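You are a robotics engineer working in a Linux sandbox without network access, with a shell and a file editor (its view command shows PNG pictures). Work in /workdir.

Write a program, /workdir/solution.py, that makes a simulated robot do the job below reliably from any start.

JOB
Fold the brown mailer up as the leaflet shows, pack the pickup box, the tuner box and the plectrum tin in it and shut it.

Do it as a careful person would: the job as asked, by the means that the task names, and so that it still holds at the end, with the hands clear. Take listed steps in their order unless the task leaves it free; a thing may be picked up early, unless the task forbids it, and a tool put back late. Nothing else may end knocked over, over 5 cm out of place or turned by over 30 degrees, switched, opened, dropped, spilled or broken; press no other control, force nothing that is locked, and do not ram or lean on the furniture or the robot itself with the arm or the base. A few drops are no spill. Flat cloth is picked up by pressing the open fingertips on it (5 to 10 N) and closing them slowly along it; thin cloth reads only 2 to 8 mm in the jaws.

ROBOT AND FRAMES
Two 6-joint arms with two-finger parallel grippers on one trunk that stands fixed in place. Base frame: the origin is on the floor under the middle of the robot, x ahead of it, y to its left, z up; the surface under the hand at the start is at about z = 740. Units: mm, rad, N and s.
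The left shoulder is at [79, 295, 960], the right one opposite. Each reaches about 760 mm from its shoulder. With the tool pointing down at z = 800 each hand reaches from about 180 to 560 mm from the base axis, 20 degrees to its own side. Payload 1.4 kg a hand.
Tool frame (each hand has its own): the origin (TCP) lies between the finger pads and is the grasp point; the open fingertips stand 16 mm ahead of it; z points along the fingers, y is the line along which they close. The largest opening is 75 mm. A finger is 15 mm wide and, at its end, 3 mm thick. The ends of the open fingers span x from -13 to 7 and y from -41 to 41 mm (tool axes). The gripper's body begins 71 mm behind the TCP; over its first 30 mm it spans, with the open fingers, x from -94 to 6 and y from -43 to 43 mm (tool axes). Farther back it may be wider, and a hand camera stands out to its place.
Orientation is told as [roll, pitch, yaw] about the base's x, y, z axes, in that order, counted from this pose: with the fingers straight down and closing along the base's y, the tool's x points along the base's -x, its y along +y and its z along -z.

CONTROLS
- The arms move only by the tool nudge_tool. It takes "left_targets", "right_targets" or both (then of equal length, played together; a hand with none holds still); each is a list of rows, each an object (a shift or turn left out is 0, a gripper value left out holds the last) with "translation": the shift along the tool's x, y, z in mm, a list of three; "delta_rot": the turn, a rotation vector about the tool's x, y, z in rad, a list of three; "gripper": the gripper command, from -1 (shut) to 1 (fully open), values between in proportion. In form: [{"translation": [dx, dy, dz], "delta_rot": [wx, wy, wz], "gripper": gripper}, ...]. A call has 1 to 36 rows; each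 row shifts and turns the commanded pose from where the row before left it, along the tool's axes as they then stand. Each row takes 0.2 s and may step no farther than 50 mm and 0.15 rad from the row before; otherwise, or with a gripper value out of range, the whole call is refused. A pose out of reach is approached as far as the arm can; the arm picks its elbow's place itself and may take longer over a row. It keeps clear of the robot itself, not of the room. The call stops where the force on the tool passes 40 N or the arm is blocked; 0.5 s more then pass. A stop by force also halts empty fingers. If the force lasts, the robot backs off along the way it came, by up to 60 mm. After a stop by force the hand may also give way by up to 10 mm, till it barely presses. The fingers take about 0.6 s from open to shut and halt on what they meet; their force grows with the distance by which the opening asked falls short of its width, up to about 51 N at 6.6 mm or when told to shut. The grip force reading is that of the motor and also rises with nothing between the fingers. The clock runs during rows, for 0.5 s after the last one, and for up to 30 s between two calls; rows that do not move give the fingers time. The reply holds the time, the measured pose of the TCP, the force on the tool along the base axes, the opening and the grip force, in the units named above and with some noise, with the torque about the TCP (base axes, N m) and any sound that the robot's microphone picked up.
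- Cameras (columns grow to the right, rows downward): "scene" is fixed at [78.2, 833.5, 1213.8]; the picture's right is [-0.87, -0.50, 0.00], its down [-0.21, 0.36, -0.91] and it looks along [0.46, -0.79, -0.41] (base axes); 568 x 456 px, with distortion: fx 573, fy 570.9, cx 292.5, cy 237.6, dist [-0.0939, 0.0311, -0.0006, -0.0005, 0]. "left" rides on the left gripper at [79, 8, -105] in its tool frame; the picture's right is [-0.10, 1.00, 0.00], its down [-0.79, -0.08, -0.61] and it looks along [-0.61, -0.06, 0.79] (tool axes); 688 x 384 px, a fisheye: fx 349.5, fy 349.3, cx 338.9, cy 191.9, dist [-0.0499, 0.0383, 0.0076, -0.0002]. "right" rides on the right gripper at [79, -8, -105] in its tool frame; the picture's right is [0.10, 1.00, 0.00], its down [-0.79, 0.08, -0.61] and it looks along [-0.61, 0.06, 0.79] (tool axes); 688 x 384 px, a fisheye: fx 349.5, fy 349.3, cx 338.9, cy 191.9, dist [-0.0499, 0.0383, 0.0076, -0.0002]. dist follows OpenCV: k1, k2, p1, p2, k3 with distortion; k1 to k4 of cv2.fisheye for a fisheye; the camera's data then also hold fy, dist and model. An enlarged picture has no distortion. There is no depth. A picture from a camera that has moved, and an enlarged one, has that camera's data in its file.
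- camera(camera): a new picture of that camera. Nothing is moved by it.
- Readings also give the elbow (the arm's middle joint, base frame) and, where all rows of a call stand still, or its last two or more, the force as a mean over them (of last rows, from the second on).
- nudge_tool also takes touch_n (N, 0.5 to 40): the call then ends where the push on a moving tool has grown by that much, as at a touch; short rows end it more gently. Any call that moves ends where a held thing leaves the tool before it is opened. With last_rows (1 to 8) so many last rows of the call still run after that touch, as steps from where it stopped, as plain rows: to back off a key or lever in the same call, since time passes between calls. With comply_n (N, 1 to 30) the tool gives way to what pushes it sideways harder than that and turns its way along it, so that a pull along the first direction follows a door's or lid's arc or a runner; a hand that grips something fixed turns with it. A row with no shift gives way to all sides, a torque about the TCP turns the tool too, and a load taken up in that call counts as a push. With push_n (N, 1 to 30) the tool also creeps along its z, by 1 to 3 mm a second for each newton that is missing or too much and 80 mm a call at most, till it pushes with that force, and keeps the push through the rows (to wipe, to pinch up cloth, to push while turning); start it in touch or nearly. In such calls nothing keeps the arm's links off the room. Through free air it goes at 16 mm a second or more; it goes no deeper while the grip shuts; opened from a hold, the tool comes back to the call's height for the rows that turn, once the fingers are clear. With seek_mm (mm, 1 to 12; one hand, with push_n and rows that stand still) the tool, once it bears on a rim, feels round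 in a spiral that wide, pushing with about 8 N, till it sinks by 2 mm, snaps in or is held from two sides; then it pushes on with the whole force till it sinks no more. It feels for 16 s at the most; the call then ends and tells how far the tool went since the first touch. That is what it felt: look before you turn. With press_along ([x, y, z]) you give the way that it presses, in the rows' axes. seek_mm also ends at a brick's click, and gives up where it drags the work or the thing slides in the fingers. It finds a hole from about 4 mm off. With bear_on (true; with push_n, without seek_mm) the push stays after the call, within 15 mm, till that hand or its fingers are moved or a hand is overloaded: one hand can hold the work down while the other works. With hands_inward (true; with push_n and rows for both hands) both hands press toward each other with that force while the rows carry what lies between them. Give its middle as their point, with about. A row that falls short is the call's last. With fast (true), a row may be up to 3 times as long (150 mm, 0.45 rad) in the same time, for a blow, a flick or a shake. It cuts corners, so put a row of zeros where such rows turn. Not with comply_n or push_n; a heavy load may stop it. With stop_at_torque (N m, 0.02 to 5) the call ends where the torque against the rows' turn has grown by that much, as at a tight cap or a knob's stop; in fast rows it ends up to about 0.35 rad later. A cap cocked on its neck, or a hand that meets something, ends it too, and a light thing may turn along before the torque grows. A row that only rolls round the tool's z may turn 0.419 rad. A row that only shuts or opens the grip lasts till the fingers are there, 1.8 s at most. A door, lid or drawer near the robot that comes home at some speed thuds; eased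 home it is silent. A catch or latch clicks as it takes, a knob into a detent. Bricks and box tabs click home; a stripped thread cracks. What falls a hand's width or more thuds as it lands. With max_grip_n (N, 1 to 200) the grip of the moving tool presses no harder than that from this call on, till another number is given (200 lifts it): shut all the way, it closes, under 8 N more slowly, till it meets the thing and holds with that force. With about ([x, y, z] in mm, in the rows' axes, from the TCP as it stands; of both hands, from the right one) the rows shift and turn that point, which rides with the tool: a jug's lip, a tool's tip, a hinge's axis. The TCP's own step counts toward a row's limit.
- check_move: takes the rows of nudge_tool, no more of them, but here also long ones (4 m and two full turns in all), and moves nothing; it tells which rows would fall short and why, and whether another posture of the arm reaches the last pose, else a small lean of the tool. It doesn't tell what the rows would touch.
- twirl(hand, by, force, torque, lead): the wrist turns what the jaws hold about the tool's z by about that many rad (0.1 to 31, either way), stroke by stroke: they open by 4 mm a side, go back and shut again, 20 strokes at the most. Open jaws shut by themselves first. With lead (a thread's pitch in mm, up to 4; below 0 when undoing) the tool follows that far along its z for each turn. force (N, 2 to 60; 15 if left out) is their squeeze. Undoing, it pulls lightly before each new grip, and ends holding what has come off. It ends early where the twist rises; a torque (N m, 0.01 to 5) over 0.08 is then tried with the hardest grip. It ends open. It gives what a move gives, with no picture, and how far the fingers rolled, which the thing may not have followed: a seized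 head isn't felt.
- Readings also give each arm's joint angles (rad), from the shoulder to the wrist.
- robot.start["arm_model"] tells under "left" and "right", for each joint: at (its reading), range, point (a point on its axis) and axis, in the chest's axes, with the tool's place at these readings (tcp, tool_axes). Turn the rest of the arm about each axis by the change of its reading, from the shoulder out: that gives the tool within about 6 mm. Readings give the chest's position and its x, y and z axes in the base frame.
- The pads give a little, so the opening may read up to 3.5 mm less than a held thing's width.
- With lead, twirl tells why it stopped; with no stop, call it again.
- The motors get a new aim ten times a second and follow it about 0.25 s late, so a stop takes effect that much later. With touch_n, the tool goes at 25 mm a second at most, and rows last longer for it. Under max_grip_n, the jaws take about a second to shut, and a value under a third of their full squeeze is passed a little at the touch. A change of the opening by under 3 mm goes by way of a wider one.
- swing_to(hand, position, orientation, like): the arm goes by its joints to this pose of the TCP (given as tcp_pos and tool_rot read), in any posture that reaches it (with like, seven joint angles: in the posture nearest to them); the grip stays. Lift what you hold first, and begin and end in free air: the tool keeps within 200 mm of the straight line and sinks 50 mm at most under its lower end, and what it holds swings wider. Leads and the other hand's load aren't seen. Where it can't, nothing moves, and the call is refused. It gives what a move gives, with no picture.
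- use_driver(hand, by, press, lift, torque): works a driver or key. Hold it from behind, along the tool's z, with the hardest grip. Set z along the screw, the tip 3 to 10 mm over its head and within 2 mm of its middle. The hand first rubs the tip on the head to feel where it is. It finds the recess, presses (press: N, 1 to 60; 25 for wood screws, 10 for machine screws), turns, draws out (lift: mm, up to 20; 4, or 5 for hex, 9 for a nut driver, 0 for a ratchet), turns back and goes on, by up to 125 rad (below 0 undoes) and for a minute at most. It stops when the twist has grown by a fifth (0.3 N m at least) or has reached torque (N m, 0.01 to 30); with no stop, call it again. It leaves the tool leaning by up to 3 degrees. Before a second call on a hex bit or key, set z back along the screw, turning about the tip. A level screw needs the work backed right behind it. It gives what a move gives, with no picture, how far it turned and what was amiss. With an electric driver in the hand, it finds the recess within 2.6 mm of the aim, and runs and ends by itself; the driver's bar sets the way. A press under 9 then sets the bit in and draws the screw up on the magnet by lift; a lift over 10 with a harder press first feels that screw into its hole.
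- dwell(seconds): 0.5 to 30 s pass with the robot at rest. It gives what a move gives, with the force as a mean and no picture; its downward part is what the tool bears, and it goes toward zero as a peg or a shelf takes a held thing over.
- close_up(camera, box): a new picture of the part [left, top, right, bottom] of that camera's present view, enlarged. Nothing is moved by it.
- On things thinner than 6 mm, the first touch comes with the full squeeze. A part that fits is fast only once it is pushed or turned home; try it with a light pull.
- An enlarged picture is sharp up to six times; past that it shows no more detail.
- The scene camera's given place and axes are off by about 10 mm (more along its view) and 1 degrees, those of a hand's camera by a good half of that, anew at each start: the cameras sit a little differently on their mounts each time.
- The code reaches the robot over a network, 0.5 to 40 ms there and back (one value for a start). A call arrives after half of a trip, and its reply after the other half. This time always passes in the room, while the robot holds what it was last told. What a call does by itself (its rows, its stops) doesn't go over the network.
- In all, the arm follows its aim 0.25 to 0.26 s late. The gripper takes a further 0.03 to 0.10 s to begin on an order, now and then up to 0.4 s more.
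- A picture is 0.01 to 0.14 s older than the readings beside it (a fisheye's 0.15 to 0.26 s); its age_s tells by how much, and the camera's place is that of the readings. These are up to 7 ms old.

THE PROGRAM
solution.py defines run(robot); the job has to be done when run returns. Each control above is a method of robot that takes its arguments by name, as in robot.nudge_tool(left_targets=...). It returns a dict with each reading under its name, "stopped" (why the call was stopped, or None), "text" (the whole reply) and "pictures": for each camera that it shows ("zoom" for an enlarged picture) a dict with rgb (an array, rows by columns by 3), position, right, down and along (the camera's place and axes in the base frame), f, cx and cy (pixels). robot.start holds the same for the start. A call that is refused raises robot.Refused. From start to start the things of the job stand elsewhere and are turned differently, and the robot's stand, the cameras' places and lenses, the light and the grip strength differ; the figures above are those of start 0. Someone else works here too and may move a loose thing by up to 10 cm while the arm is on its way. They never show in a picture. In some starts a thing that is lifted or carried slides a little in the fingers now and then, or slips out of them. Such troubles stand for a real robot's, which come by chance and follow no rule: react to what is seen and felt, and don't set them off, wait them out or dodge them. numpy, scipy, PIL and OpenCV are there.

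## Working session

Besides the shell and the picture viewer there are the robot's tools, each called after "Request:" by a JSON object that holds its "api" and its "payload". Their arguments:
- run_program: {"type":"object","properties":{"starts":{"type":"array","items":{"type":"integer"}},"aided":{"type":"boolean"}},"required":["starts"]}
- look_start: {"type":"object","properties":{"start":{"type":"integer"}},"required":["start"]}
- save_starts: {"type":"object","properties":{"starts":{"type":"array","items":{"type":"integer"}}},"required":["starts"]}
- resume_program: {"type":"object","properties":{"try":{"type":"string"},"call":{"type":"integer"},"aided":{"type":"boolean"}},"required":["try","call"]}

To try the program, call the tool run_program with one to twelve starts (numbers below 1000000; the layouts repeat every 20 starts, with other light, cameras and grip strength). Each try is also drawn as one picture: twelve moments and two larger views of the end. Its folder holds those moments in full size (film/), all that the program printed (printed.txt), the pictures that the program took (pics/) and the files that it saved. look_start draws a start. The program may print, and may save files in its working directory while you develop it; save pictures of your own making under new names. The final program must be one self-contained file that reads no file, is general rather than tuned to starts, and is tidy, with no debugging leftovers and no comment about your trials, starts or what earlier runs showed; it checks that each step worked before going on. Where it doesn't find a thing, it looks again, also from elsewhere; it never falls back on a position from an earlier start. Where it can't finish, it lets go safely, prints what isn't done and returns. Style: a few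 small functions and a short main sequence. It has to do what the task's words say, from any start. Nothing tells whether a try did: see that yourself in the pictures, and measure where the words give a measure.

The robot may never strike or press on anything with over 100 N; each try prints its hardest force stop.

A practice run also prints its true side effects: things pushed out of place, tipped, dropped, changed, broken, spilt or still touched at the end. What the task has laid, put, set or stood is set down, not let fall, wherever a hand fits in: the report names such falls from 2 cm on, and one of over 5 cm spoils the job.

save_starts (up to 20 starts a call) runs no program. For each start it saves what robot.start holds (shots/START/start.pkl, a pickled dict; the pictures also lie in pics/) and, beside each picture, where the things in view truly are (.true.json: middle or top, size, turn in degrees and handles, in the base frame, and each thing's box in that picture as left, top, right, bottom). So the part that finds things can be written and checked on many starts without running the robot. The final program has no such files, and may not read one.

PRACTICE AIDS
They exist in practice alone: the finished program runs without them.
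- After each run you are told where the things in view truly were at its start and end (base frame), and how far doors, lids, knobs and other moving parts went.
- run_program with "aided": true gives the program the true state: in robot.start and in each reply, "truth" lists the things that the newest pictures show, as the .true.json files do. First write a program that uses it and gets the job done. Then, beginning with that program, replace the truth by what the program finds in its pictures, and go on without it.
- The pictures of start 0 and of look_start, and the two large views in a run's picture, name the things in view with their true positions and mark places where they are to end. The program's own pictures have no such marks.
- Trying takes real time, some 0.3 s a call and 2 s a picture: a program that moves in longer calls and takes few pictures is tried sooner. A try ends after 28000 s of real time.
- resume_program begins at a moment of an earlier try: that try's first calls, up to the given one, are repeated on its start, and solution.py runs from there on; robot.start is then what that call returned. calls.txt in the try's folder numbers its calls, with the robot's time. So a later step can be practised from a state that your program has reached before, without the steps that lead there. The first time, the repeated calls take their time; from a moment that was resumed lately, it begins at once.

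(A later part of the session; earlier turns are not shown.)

```bash
cd /workdir; ls; ls src dev; wc -l src/*
```

```text
__pycache__
dev
pics
runs
shots
solution.py
src
start0
dev:
__pycache__
benches.pkl
br.sh
clear.py
devlib.py
dry.py
e1.py
e10.py
e11.py
e12.py
e13.py
e14.py
e15.py
e16.py
e17.py
e18.py
e19.py
e2.py
e20.py
e21.py
e22.py
e23.py
e24.py
e25.py
e26.py
e27.py
e28.py
e3.py
e4.py
e5.py
e6.py
e7.py
e8.py
e9.py
ed.py
fake.py
kin.py
last.sh
lay.pkl
lay.py
lib0.py
load.py
looks.py
mk.sh
off.py
pics.py
py
rec.py
sheet.py
t1.py
t2.py
t3.py
t4.py
t5.py
t6.py
thingset.pkl
vis.py

src:
a_geometry.py
b_arms.py
c_model.py
c_views.py
d_blank.py
e_fold.py
f_things.py
g_lid.py
h_handling.py
y_main.py
  107 src/a_geometry.py
  221 src/b_arms.py
   37 src/c_model.py
   74 src/c_views.py
  156 src/d_blank.py
  278 src/e_fold.py
   98 src/f_things.py
  107 src/g_lid.py
  232 src/h_handling.py
  152 src/y_main.py
 1462 total
```

```bash
cd /workdir; cat src/a_geometry.py src/b_arms.py src/c_model.py src/c_views.py
```

```text
"""Fold a roll-end mailer, pack three things in it and shut it.

Lengths are in mm and angles in degrees, but for the joints (rad).
Box axes: u toward the lid, v to the left, w up, from the table under the middle of the floor.
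"""
import re

import cv2
import numpy as np
from scipy.ndimage import distance_transform_edt
from scipy.optimize import least_squares
from scipy.spatial.transform import Rotation

TABLE = 740.0
LEFT, RIGHT = 1, -1
NAME = {LEFT: 'left', RIGHT: 'right'}
TIP, PALM = np.array([0, 0, 16.0]), np.array([5, 0, -65.0])


class Failed(Exception):
    """A step could not be done."""


# ---------------------------------------------------------------- geometry

def vec(*values):
    return np.array(values, float)


def unit(v):
    return np.asarray(v, float) / np.linalg.norm(v)


def rotation(rotvec):
    return cv2.Rodrigues(np.asarray(rotvec, float))[0]


def rotvec(R):
    return Rotation.from_matrix(R).as_rotvec()


def turn(axis, degrees):
    return rotation(unit(axis) * np.radians(degrees))


def frame(R=np.eye(3), p=(0, 0, 0)):
    T = np.eye(4)
    T[:3, :3], T[:3, 3] = R, p
    return T


def offset(x):
    """The small move with shift x[:3] and rotation vector x[3:]."""
    return frame(rotation(x[3:6]), x[:3])


def hinge(point, axis, degrees):
    R = turn(axis, degrees)
    return frame(R, point - R @ point)


def apply(T, points):
    return np.asarray(points, float) @ T[:3, :3].T + T[:3, 3]


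def inverse(T):
    return frame(T[:3, :3].T, -T[:3, :3].T @ T[:3, 3])


def on_table(x, y, yaw):
    return frame(turn((0, 0, 1), yaw), (x, y, TABLE))


def pointing(fingers, camera):
    """Tool axes with the fingers along the first direction and the camera toward the second."""
    z = unit(fingers)
    x = unit(camera - z * np.dot(camera, z))
    return np.stack([x, np.cross(z, x), z], 1)


def tool(place, R, point=TIP):
    """The tool pose that brings a point of the tool to a place."""
    return frame(R, place - R @ point)


def backed(pose, distance):
    return pose @ frame(p=(0, 0, -distance))


def blend(A, B, share):
    R = A[:3, :3] @ rotation(share * rotvec(A[:3, :3].T @ B[:3, :3]))
    return frame(R, A[:3, 3] + share * (B[:3, 3] - A[:3, 3]))


def gap(A, B):
    """Distance and angle (rad) between two poses."""
    return np.linalg.norm(A[:3, 3] - B[:3, 3]), np.linalg.norm(rotvec(A[:3, :3].T @ B[:3, :3]))


def cos(degrees):
    return np.cos(np.radians(degrees))


def sin(degrees):
    return np.sin(np.radians(degrees))


# ---------------------------------------------------------------- arms

def hand_shape(opening):
    """Points on the two fingers, the gripper's body and its camera, in the tool's axes."""
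    slices = ((16, -8, 2), (0, -20, 6.5), (-20, -35, 12), (-40, -55, 19), (-58, -97, 24))
    finger = vec(*[(x, opening / 2 + y, z) for z, back, thick in slices for x in (4, back / 2, back) for y in (0, thick)])
    body = vec(*[(x, y, z) for x in (4, -46, -97) for y in (-43, 0, 43) for z in (-71, -90)])
    return finger, finger * (1, -1, 1), body, vec((100, 25, -105), (100, -25, -105), (-76, 0, -200))


class Arm:
    """One arm: its model, its errors (joint offsets, base, camera mount) and its present aim."""
    JOINTS = [0, 1, 3, 4, 5, 6]
    STIFFNESS = vec(80, 80, 80, 10, 10, 10) * 1000
    SPREAD = np.r_[[.012] * 3, [.04] * 3, [10] * 3, [.005] * 3, [5] * 3, [.009] * 3]

    def __init__(self, side, start):
        self.side, self.name = side, NAME[side]
        model, chest = start['arm_model'][self.name], vec(*start['chest position'])
        self.at, limits, points, axes = (np.array(model[k])[self.JOINTS] for k in ('at', 'range', 'point', 'axis'))
        self.range = (limits + [.045, -.045]).T
        self.range[0, 2] = .45
        self.points, self.axes = points + chest, axes / np.linalg.norm(axes, axis=1)[:, None]
        self.home = frame(Rotation.from_matrix(np.array(model['tool_axes']).T).as_matrix(), model['tcp'] + chest)
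        self.errors = np.zeros(18)
        self.read(start)
        self.opening = self.width
        self.relax()

    def relax(self):
        self.aim, self.sent, self.push = self.joints, np.r_[self.joints, self.opening], np.zeros(3)
        self.bearing, self.contact = False, TIP

    def chain(self, joints):
        """The tool pose as the robot reckons it, and the joints' points and axes."""
        R, t, points, axes = np.eye(3), np.zeros(3), [], []
        for point, axis, angle in zip(self.points, self.axes, joints - self.at):
            points.append(R @ point + t)
            axes.append(R @ axis)
            R = R @ rotation(axis * angle)
            t = points[-1] - R @ point
        return frame(R, t) @ self.home, np.array(points), np.array(axes)

    def solve(self, T, joints, limits=(-np.inf, np.inf)):
        """The joint angles near the given ones for a reckoned pose, and the miss that is left."""
        for _ in range(40):
            now, points, axes = self.chain(joints)
            miss = np.r_[T[:3, 3] - now[:3, 3], 150 * rotvec(T[:3, :3] @ now[:3, :3].T)]
            J = np.vstack([np.cross(axes, now[:3, 3] - points).T, 150 * axes.T])
            wanted = joints + 1e-6 * np.sign(J.T @ miss)
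            J *= np.clip(wanted, *limits) == wanted
            step = np.linalg.solve(J.T @ J + (4 + np.linalg.norm(miss) * 20) * np.eye(6), J.T @ miss)
            if abs(step).max() < 3e-5:
                break
            joints = np.clip(joints + step * min(1, .4 / abs(step).max()), *limits)
        return joints, np.linalg.norm(miss)

    def base(self, errors):
        shoulder = frame(p=self.points[0])
        return shoulder @ offset(errors[6:12]) @ inverse(shoulder)

    def true_pose(self, joints, errors=None):
        errors = self.errors if errors is None else errors
        return self.base(errors) @ self.chain(joints + errors[:6])[0]

    def true_camera(self, joints, given, errors=None):
        errors = self.errors if errors is None else errors
        mount = frame(p=(79, 0, -105))
        in_tool = mount @ offset(errors[12:]) @ inverse(mount) @ inverse(self.chain(joints)[0]) @ given
        return self.true_pose(joints, errors) @ in_tool

    def joints_for(self, T, near=None):
        near = self.aim if near is None else near
        joints, miss = self.solve(inverse(self.base(self.errors)) @ T, near + self.errors[:6], self.range + self.errors[:6])
        return joints - self.errors[:6], miss

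    def reaches(self, *poses):
        joints = self.at
        for T in poses:
            joints, miss = self.joints_for(T, joints)
            if miss > 1:
                return False
        return True

    def read(self, reply):
        R = Rotation.from_euler('xyz', reply[self.name + '_tool_rot']).as_matrix() * [-1, 1, -1]
        rough = np.array(reply[self.name + '_joint angles'])[self.JOINTS]
        self.joints = self.solve(frame(R, reply[self.name + '_tcp_pos']), rough)[0]
        self.width = reply[self.name + '_grip_width']
        self.force = vec(*reply[self.name + '_ft_force'])

    @property
    def pose(self):
        return self.true_pose(self.joints)

    @property
    def goal(self):
        return self.true_pose(self.aim)

    def leg(self, waypoint):
        """Pose, force and opening before and after a waypoint."""
        before = [self.goal, self.push, self.opening]
        after = list(before)
        for part in waypoint if isinstance(waypoint, tuple) else (waypoint,):
            after[2 - np.ndim(part)] = part
        return before, after

    def head_for(self, T, push, opening):
        """Aim at a true pose; gives the joints and the opening to ask for, so that the fingertips push with a force there."""
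        self.aim, miss = self.joints_for(T)
        if miss > 2: far(self.name, T[:3, 3], miss, self.aim)
        if miss > 30 and not S.get('fake'):
            raise Failed(f'the {self.name} hand cannot reach {T[:3, 3].round()}')
        self.push, self.opening = push, opening
        pose, points, axes = self.chain(self.aim)
        levers = np.cross(axes, apply(pose, self.contact) - points)
        give = levers @ push / self.STIFFNESS
        give /= max(1, np.linalg.norm(give @ levers) / 138, abs(give[1]) / .14)
        return np.r_[np.clip(self.aim + give, *self.range), opening]

    def row(self, target):
        step = inverse(self.chain(self.sent[:6])[0]) @ self.chain(target[:6])[0]
        self.sent = target
        return {'translation': step[:3, 3].tolist(), 'delta_rot': rotvec(step[:3, :3]).tolist(),
                'gripper': float(np.clip(target[6] / 37.5 - 1, -1, 1))}

    def fall_short(self, start, end, miss):
        """Note where the command stands after a row that missed its end by a distance and an angle."""
        length = gap(self.chain(start[:6])[0], self.chain(end[:6])[0])
        self.sent = end + (start - end) * min(1, np.sum(miss * vec(1, 100)) / (length @ vec(1, 100) + 1e-6))


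class Rig:
    """Both arms and the cameras, in true coordinates."""

    def __init__(self, robot):
        self.robot = robot
        self.arms = {side: Arm(side, robot.start) for side in NAME}
        self.reply, self.clicks = robot.start, 0

    def __getitem__(self, side):
        return self.arms[side]

    def take(self, reply):
        self.reply = reply
        self.clicks += 'click' in reply['text']
        for arm in self.arms.values():
            arm.read(reply)

    def move(self, paths, step=40, rest=0, free=False, **options):
        """Play paths {side: [waypoint, ...]} together.

        A waypoint is a pose, an opening, a force to push with, or a tuple of these; what it leaves out stays.
        """
        plan = []
        for k in range(max(map(len, paths.values()))):
            legs = {self[side]: self[side].leg(path[k] if k < len(path) else ()) for side, path in paths.items()}
            count = max(self.steps(a[0], b[0], step, np.linalg.norm(a[1] - b[1]) * 2) for a, b in legs.values())
            for share in np.arange(1, count + 1) / count:
                plan.append({arm: arm.head_for(blend(a[0], b[0], share), *(x + share * (y - x) for x, y in zip(a[1:], b[1:])))
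                             for arm, (a, b) in legs.items()})
        done = self.play(plan + plan[-1:] * (rest + free), **options)
        for side in paths if free else ():
            self[side].sent = np.r_[self[side].joints, self[side].opening]
        return done

    def play(self, plan, **options):
        """Send a plan, a list of {arm: joints and opening}; False if a pose was out of reach."""
        for arm in plan[0]:
            arm.bearing = options.get('bear_on', False)
        loose = [arm for arm in self.arms.values() if not arm.bearing]
        pressing, shortfalls = {arm: arm.sent for arm in loose if arm.push.any()}, 0
        while plan and shortfalls < 4:
            plan, before = self.in_rows(plan), {arm: arm.sent for arm in plan[0]}
            rows = {arm.name + '_targets': [arm.row(entry[arm]) for entry in plan[:36]] for arm in plan[0]}
            self.take(self.robot.nudge_tool(**rows, **options))
            stop = self.reply['stopped']
            short = re.findall(r'(\w+) hand out of reach.*?row (\d+).*?short by ([\d.]+) mm and ([\d.]+)', self.reply['text'])
            if stop and 'left the tool' in stop:
                for arm in loose:
                    arm.sent = np.r_[arm.joints, arm.opening]
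                first = {**pressing, **{arm: arm.sent for arm in plan[0]}}
                plan = self.in_rows([first], 12) + [{**first, **entry} for entry in plan[int(re.search(r'row (\d+)', stop)[1]):] or plan[-1:]]
            elif stop:
                for arm in self.arms.values():
                    arm.relax()
                raise Failed(stop)
            elif short:
                row, misses = int(short[0][1]), {name: vec(*miss) for name, _, *miss in short}
                for arm in plan[0]:
                    arm.fall_short([before, *plan][row - 1][arm], plan[row - 1][arm], misses.get(arm.name, 0))
                plan, shortfalls = plan[row:], shortfalls + 1
                note('   short', row, short, len(plan))
            else:
                if 'out of reach' in self.reply['text']: note('   UNPARSED', self.reply['text'][:400])
                plan = plan[36:]
        return not shortfalls

    def in_rows(self, plan, step=44):
        """The plan with no step longer than a row may be."""
        rows = [{arm: arm.sent for arm in plan[0]}]
        for entry in plan:
            before = rows[-1]
            count = max(self.steps(arm.chain(before[arm][:6])[0], arm.chain(entry[arm][:6])[0], step) for arm in entry)
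            rows += [{arm: before[arm] + (entry[arm] - before[arm]) * k / count for arm in entry} for k in range(1, count + 1)]
        return rows[1:]

    @staticmethod
    def steps(A, B, step, more=0):
        distance, angle = gap(A, B)
        return max(1, int(np.ceil(max((distance + more) / step, angle * 320 / min(step * 2.5, max(step, 40))))))

    def go(self, side, *path, **options):
        return self.move({side: path}, **options)

    def look(self, side):
        """A picture from a hand's camera, once the arm has stopped swinging."""
        self.take(self.robot.dwell(seconds=.7))
        return View(self.robot.camera(camera=NAME[side])['pictures'][NAME[side]], self[side])




# ---------------------------------------------------------------- the mailer

def mirrored(half):
    return half + [(u, -v) for u, v in half[::-1]]


def mailer_panels():
    """Each panel of the flat blank: what it hangs on, a point of its crease, the way it runs from there, and its outline."""
    ear = [(54.5, 84.5), (54.5, 128), (58.5, 132), (101, 132), (115.5, 109), (117, 84.5)]
    panels = {'floor': (None, None, None, mirrored([(-51.5, 88), (51.5, 88)])),
              'front': ('floor', (-51.5, 0), (-1, 0), mirrored([(-119, 85), (-51.5, 85)])),
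              'back': ('floor', (51.5, 0), (1, 0), mirrored([(51.5, 85), (119.3, 85)])),
              'lid': ('back', (119.3, 0), (1, 0), mirrored([(119.3, 77.1), (218.9, 77.1)])),
              'flap': ('lid', (218.9, 0), (1, 0), mirrored([(218.9, 72.3), (263, 72.3), (275, 66), (280.5, 55)]))}
    halves = {'front ear': ('front', 84.5, [(-u, v) for u, v in ear]), 'back ear': ('back', 84.5, ear),
              'outer': ('floor', 88, [(-52.5, 88), (-52.5, 156), (52.5, 156), (52.5, 88)]),
              'top': ('{} outer', 156, [(-50, 156), (-50, 163), (50, 163), (50, 156)]),
              'inner': ('{} top', 163, [(-48.3, 163), (-45.5, 229), (45.5, 229), (48.3, 163)]),
              'wing': ('lid', 77.1, [(122, 77.1), (127.5, 97), (140.5, 115), (163, 135.5), (191, 135.5), (211, 77.1)])}
    for side, name in NAME.items():
        for part, (parent, v, outline) in halves.items():
            panels[f'{name} {part}'] = parent.format(name), (0, side * v), (0, side), [(u, side * v) for u, v in outline]
    return panels


PANELS = mailer_panels()


def folded(angles):
    """The move that takes each panel from the flat blank to its place, in the box's axes."""
    moves = {'floor': np.eye(4)}
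    for name, (parent, point, way, _) in PANELS.items():
        if parent:
            moves[name] = moves[parent] @ hinge(vec(*point, 1.5), (way[1], -way[0], 0), angles.get(name, 0))
    return moves
# ---------------------------------------------------------------- pictures

class View:
    """A picture with its camera's pose and its colour maps."""

    def __init__(self, picture, arm=None):
        self.picture, self.arm = picture, arm
        axes = np.stack([picture[k] for k in ('right', 'down', 'along')], 1)
        self.pose = self.given = frame(Rotation.from_matrix(axes).as_matrix(), picture['position'])
        if arm:
            self.joints, self.hand, self.opening = arm.joints, arm.pose, arm.width
            self.pose = arm.true_camera(self.joints, self.given)
        log = np.log(cv2.GaussianBlur(picture['rgb'].astype('f4') + 4, (0, 0), .8))
        self.warmth = (log[..., 0] + log[..., 1]) / 2 - log[..., 2]
        self.redness = log[..., 0] - log[..., 1]
        self.light = log.mean(2)

    def pixels(self, points, pose=None):
        p = self.picture
        x, y, z = np.moveaxis(apply(inverse(self.pose if pose is None else pose), points), -1, 0)
        k = p.get('dist')
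        if p.get('model') == 'fisheye':
            r = np.hypot(x, y) + 1e-9
            t = np.minimum(np.arctan2(r, z), 1.4)
            scale = t * np.polyval([k[3], k[2], k[1], k[0], 1], t * t) / r
            x, y = x * scale, y * scale
        else:
            x, y = np.clip([x, y] / np.maximum(z, 1e-3), -2, 2)
            if p.get('model') == 'radial':
                r = x * x + y * y
                scale = np.polyval([k[4], k[1], k[0], 1], r)
                x, y = (x * scale + 2 * k[2] * x * y + k[3] * (r + 2 * x * x),
                        y * scale + 2 * k[3] * x * y + k[2] * (r + 2 * y * y))
        return np.stack([p['cx'] + p['f'] * x, p['cy'] + p.get('fy', p['f']) * y], -1)

    def rays(self, pixels):
        """The directions in which a hand's camera sees pixels."""
        p = self.picture
        K = vec((p['f'], 0, p['cx']), (0, p['fy'], p['cy']), (0, 0, 1))
        flat = cv2.fisheye.undistortPoints(pixels.astype(float)[:, None], K, vec(*p['dist']))[:, 0]
        rays = np.c_[flat, np.ones(len(flat))] @ self.pose[:3, :3].T
        return rays / np.linalg.norm(rays, axis=1)[:, None]

    def clear(self):
        """Where the camera's own hand does not hide the view."""
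        mask = np.ones(self.light.shape, 'u1')
        for part in hand_shape(self.opening + 3)[:3]:
            cv2.fillConvexPoly(mask, cv2.convexHull(self.pixels(apply(self.hand, part)).astype('i4')), 0)
        return cv2.erode(mask, np.ones((19, 19)))

    def tints(self):
        """Warmth and redness, counted from those of the card."""
        return self.warmth - self.arm.card[0], self.redness - self.arm.card[1]

    def sample(self, image, points, pose=None):
        """An image's values where the points show; NaN outside it."""
        px = self.pixels(points, pose).astype('f4')
        values = cv2.remap(image, px.reshape(len(px), -1, 2), None, cv2.INTER_LINEAR, borderValue=np.nan)
        return values.reshape(px.shape[:-1])

    def browns(self):
        """Warmth and light where card or wood shows, NaN elsewhere."""
        ground = grid(np.arange(230, 520, 4), np.arange(-200, 240, 4), TABLE)
        warmth, redness = self.sample(self.warmth, ground), self.sample(self.redness, ground)
        brown = warmth > np.nanpercentile(warmth, 85) - .35
        mask = (abs(self.warmth - np.median(warmth[brown]) - .04) < .22) & (abs(self.redness - np.median(redness[brown])) < .12)
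        mask = cv2.erode(mask.astype('u1'), np.ones((5, 5))) > 0
        return [np.where(mask, image, np.nan).astype('f4') for image in (self.warmth, self.light)]


def grid(xs, ys, z):
    return np.stack(np.meshgrid(xs, ys, z, indexing='ij'), -1)[:, :, 0].astype(float)
```

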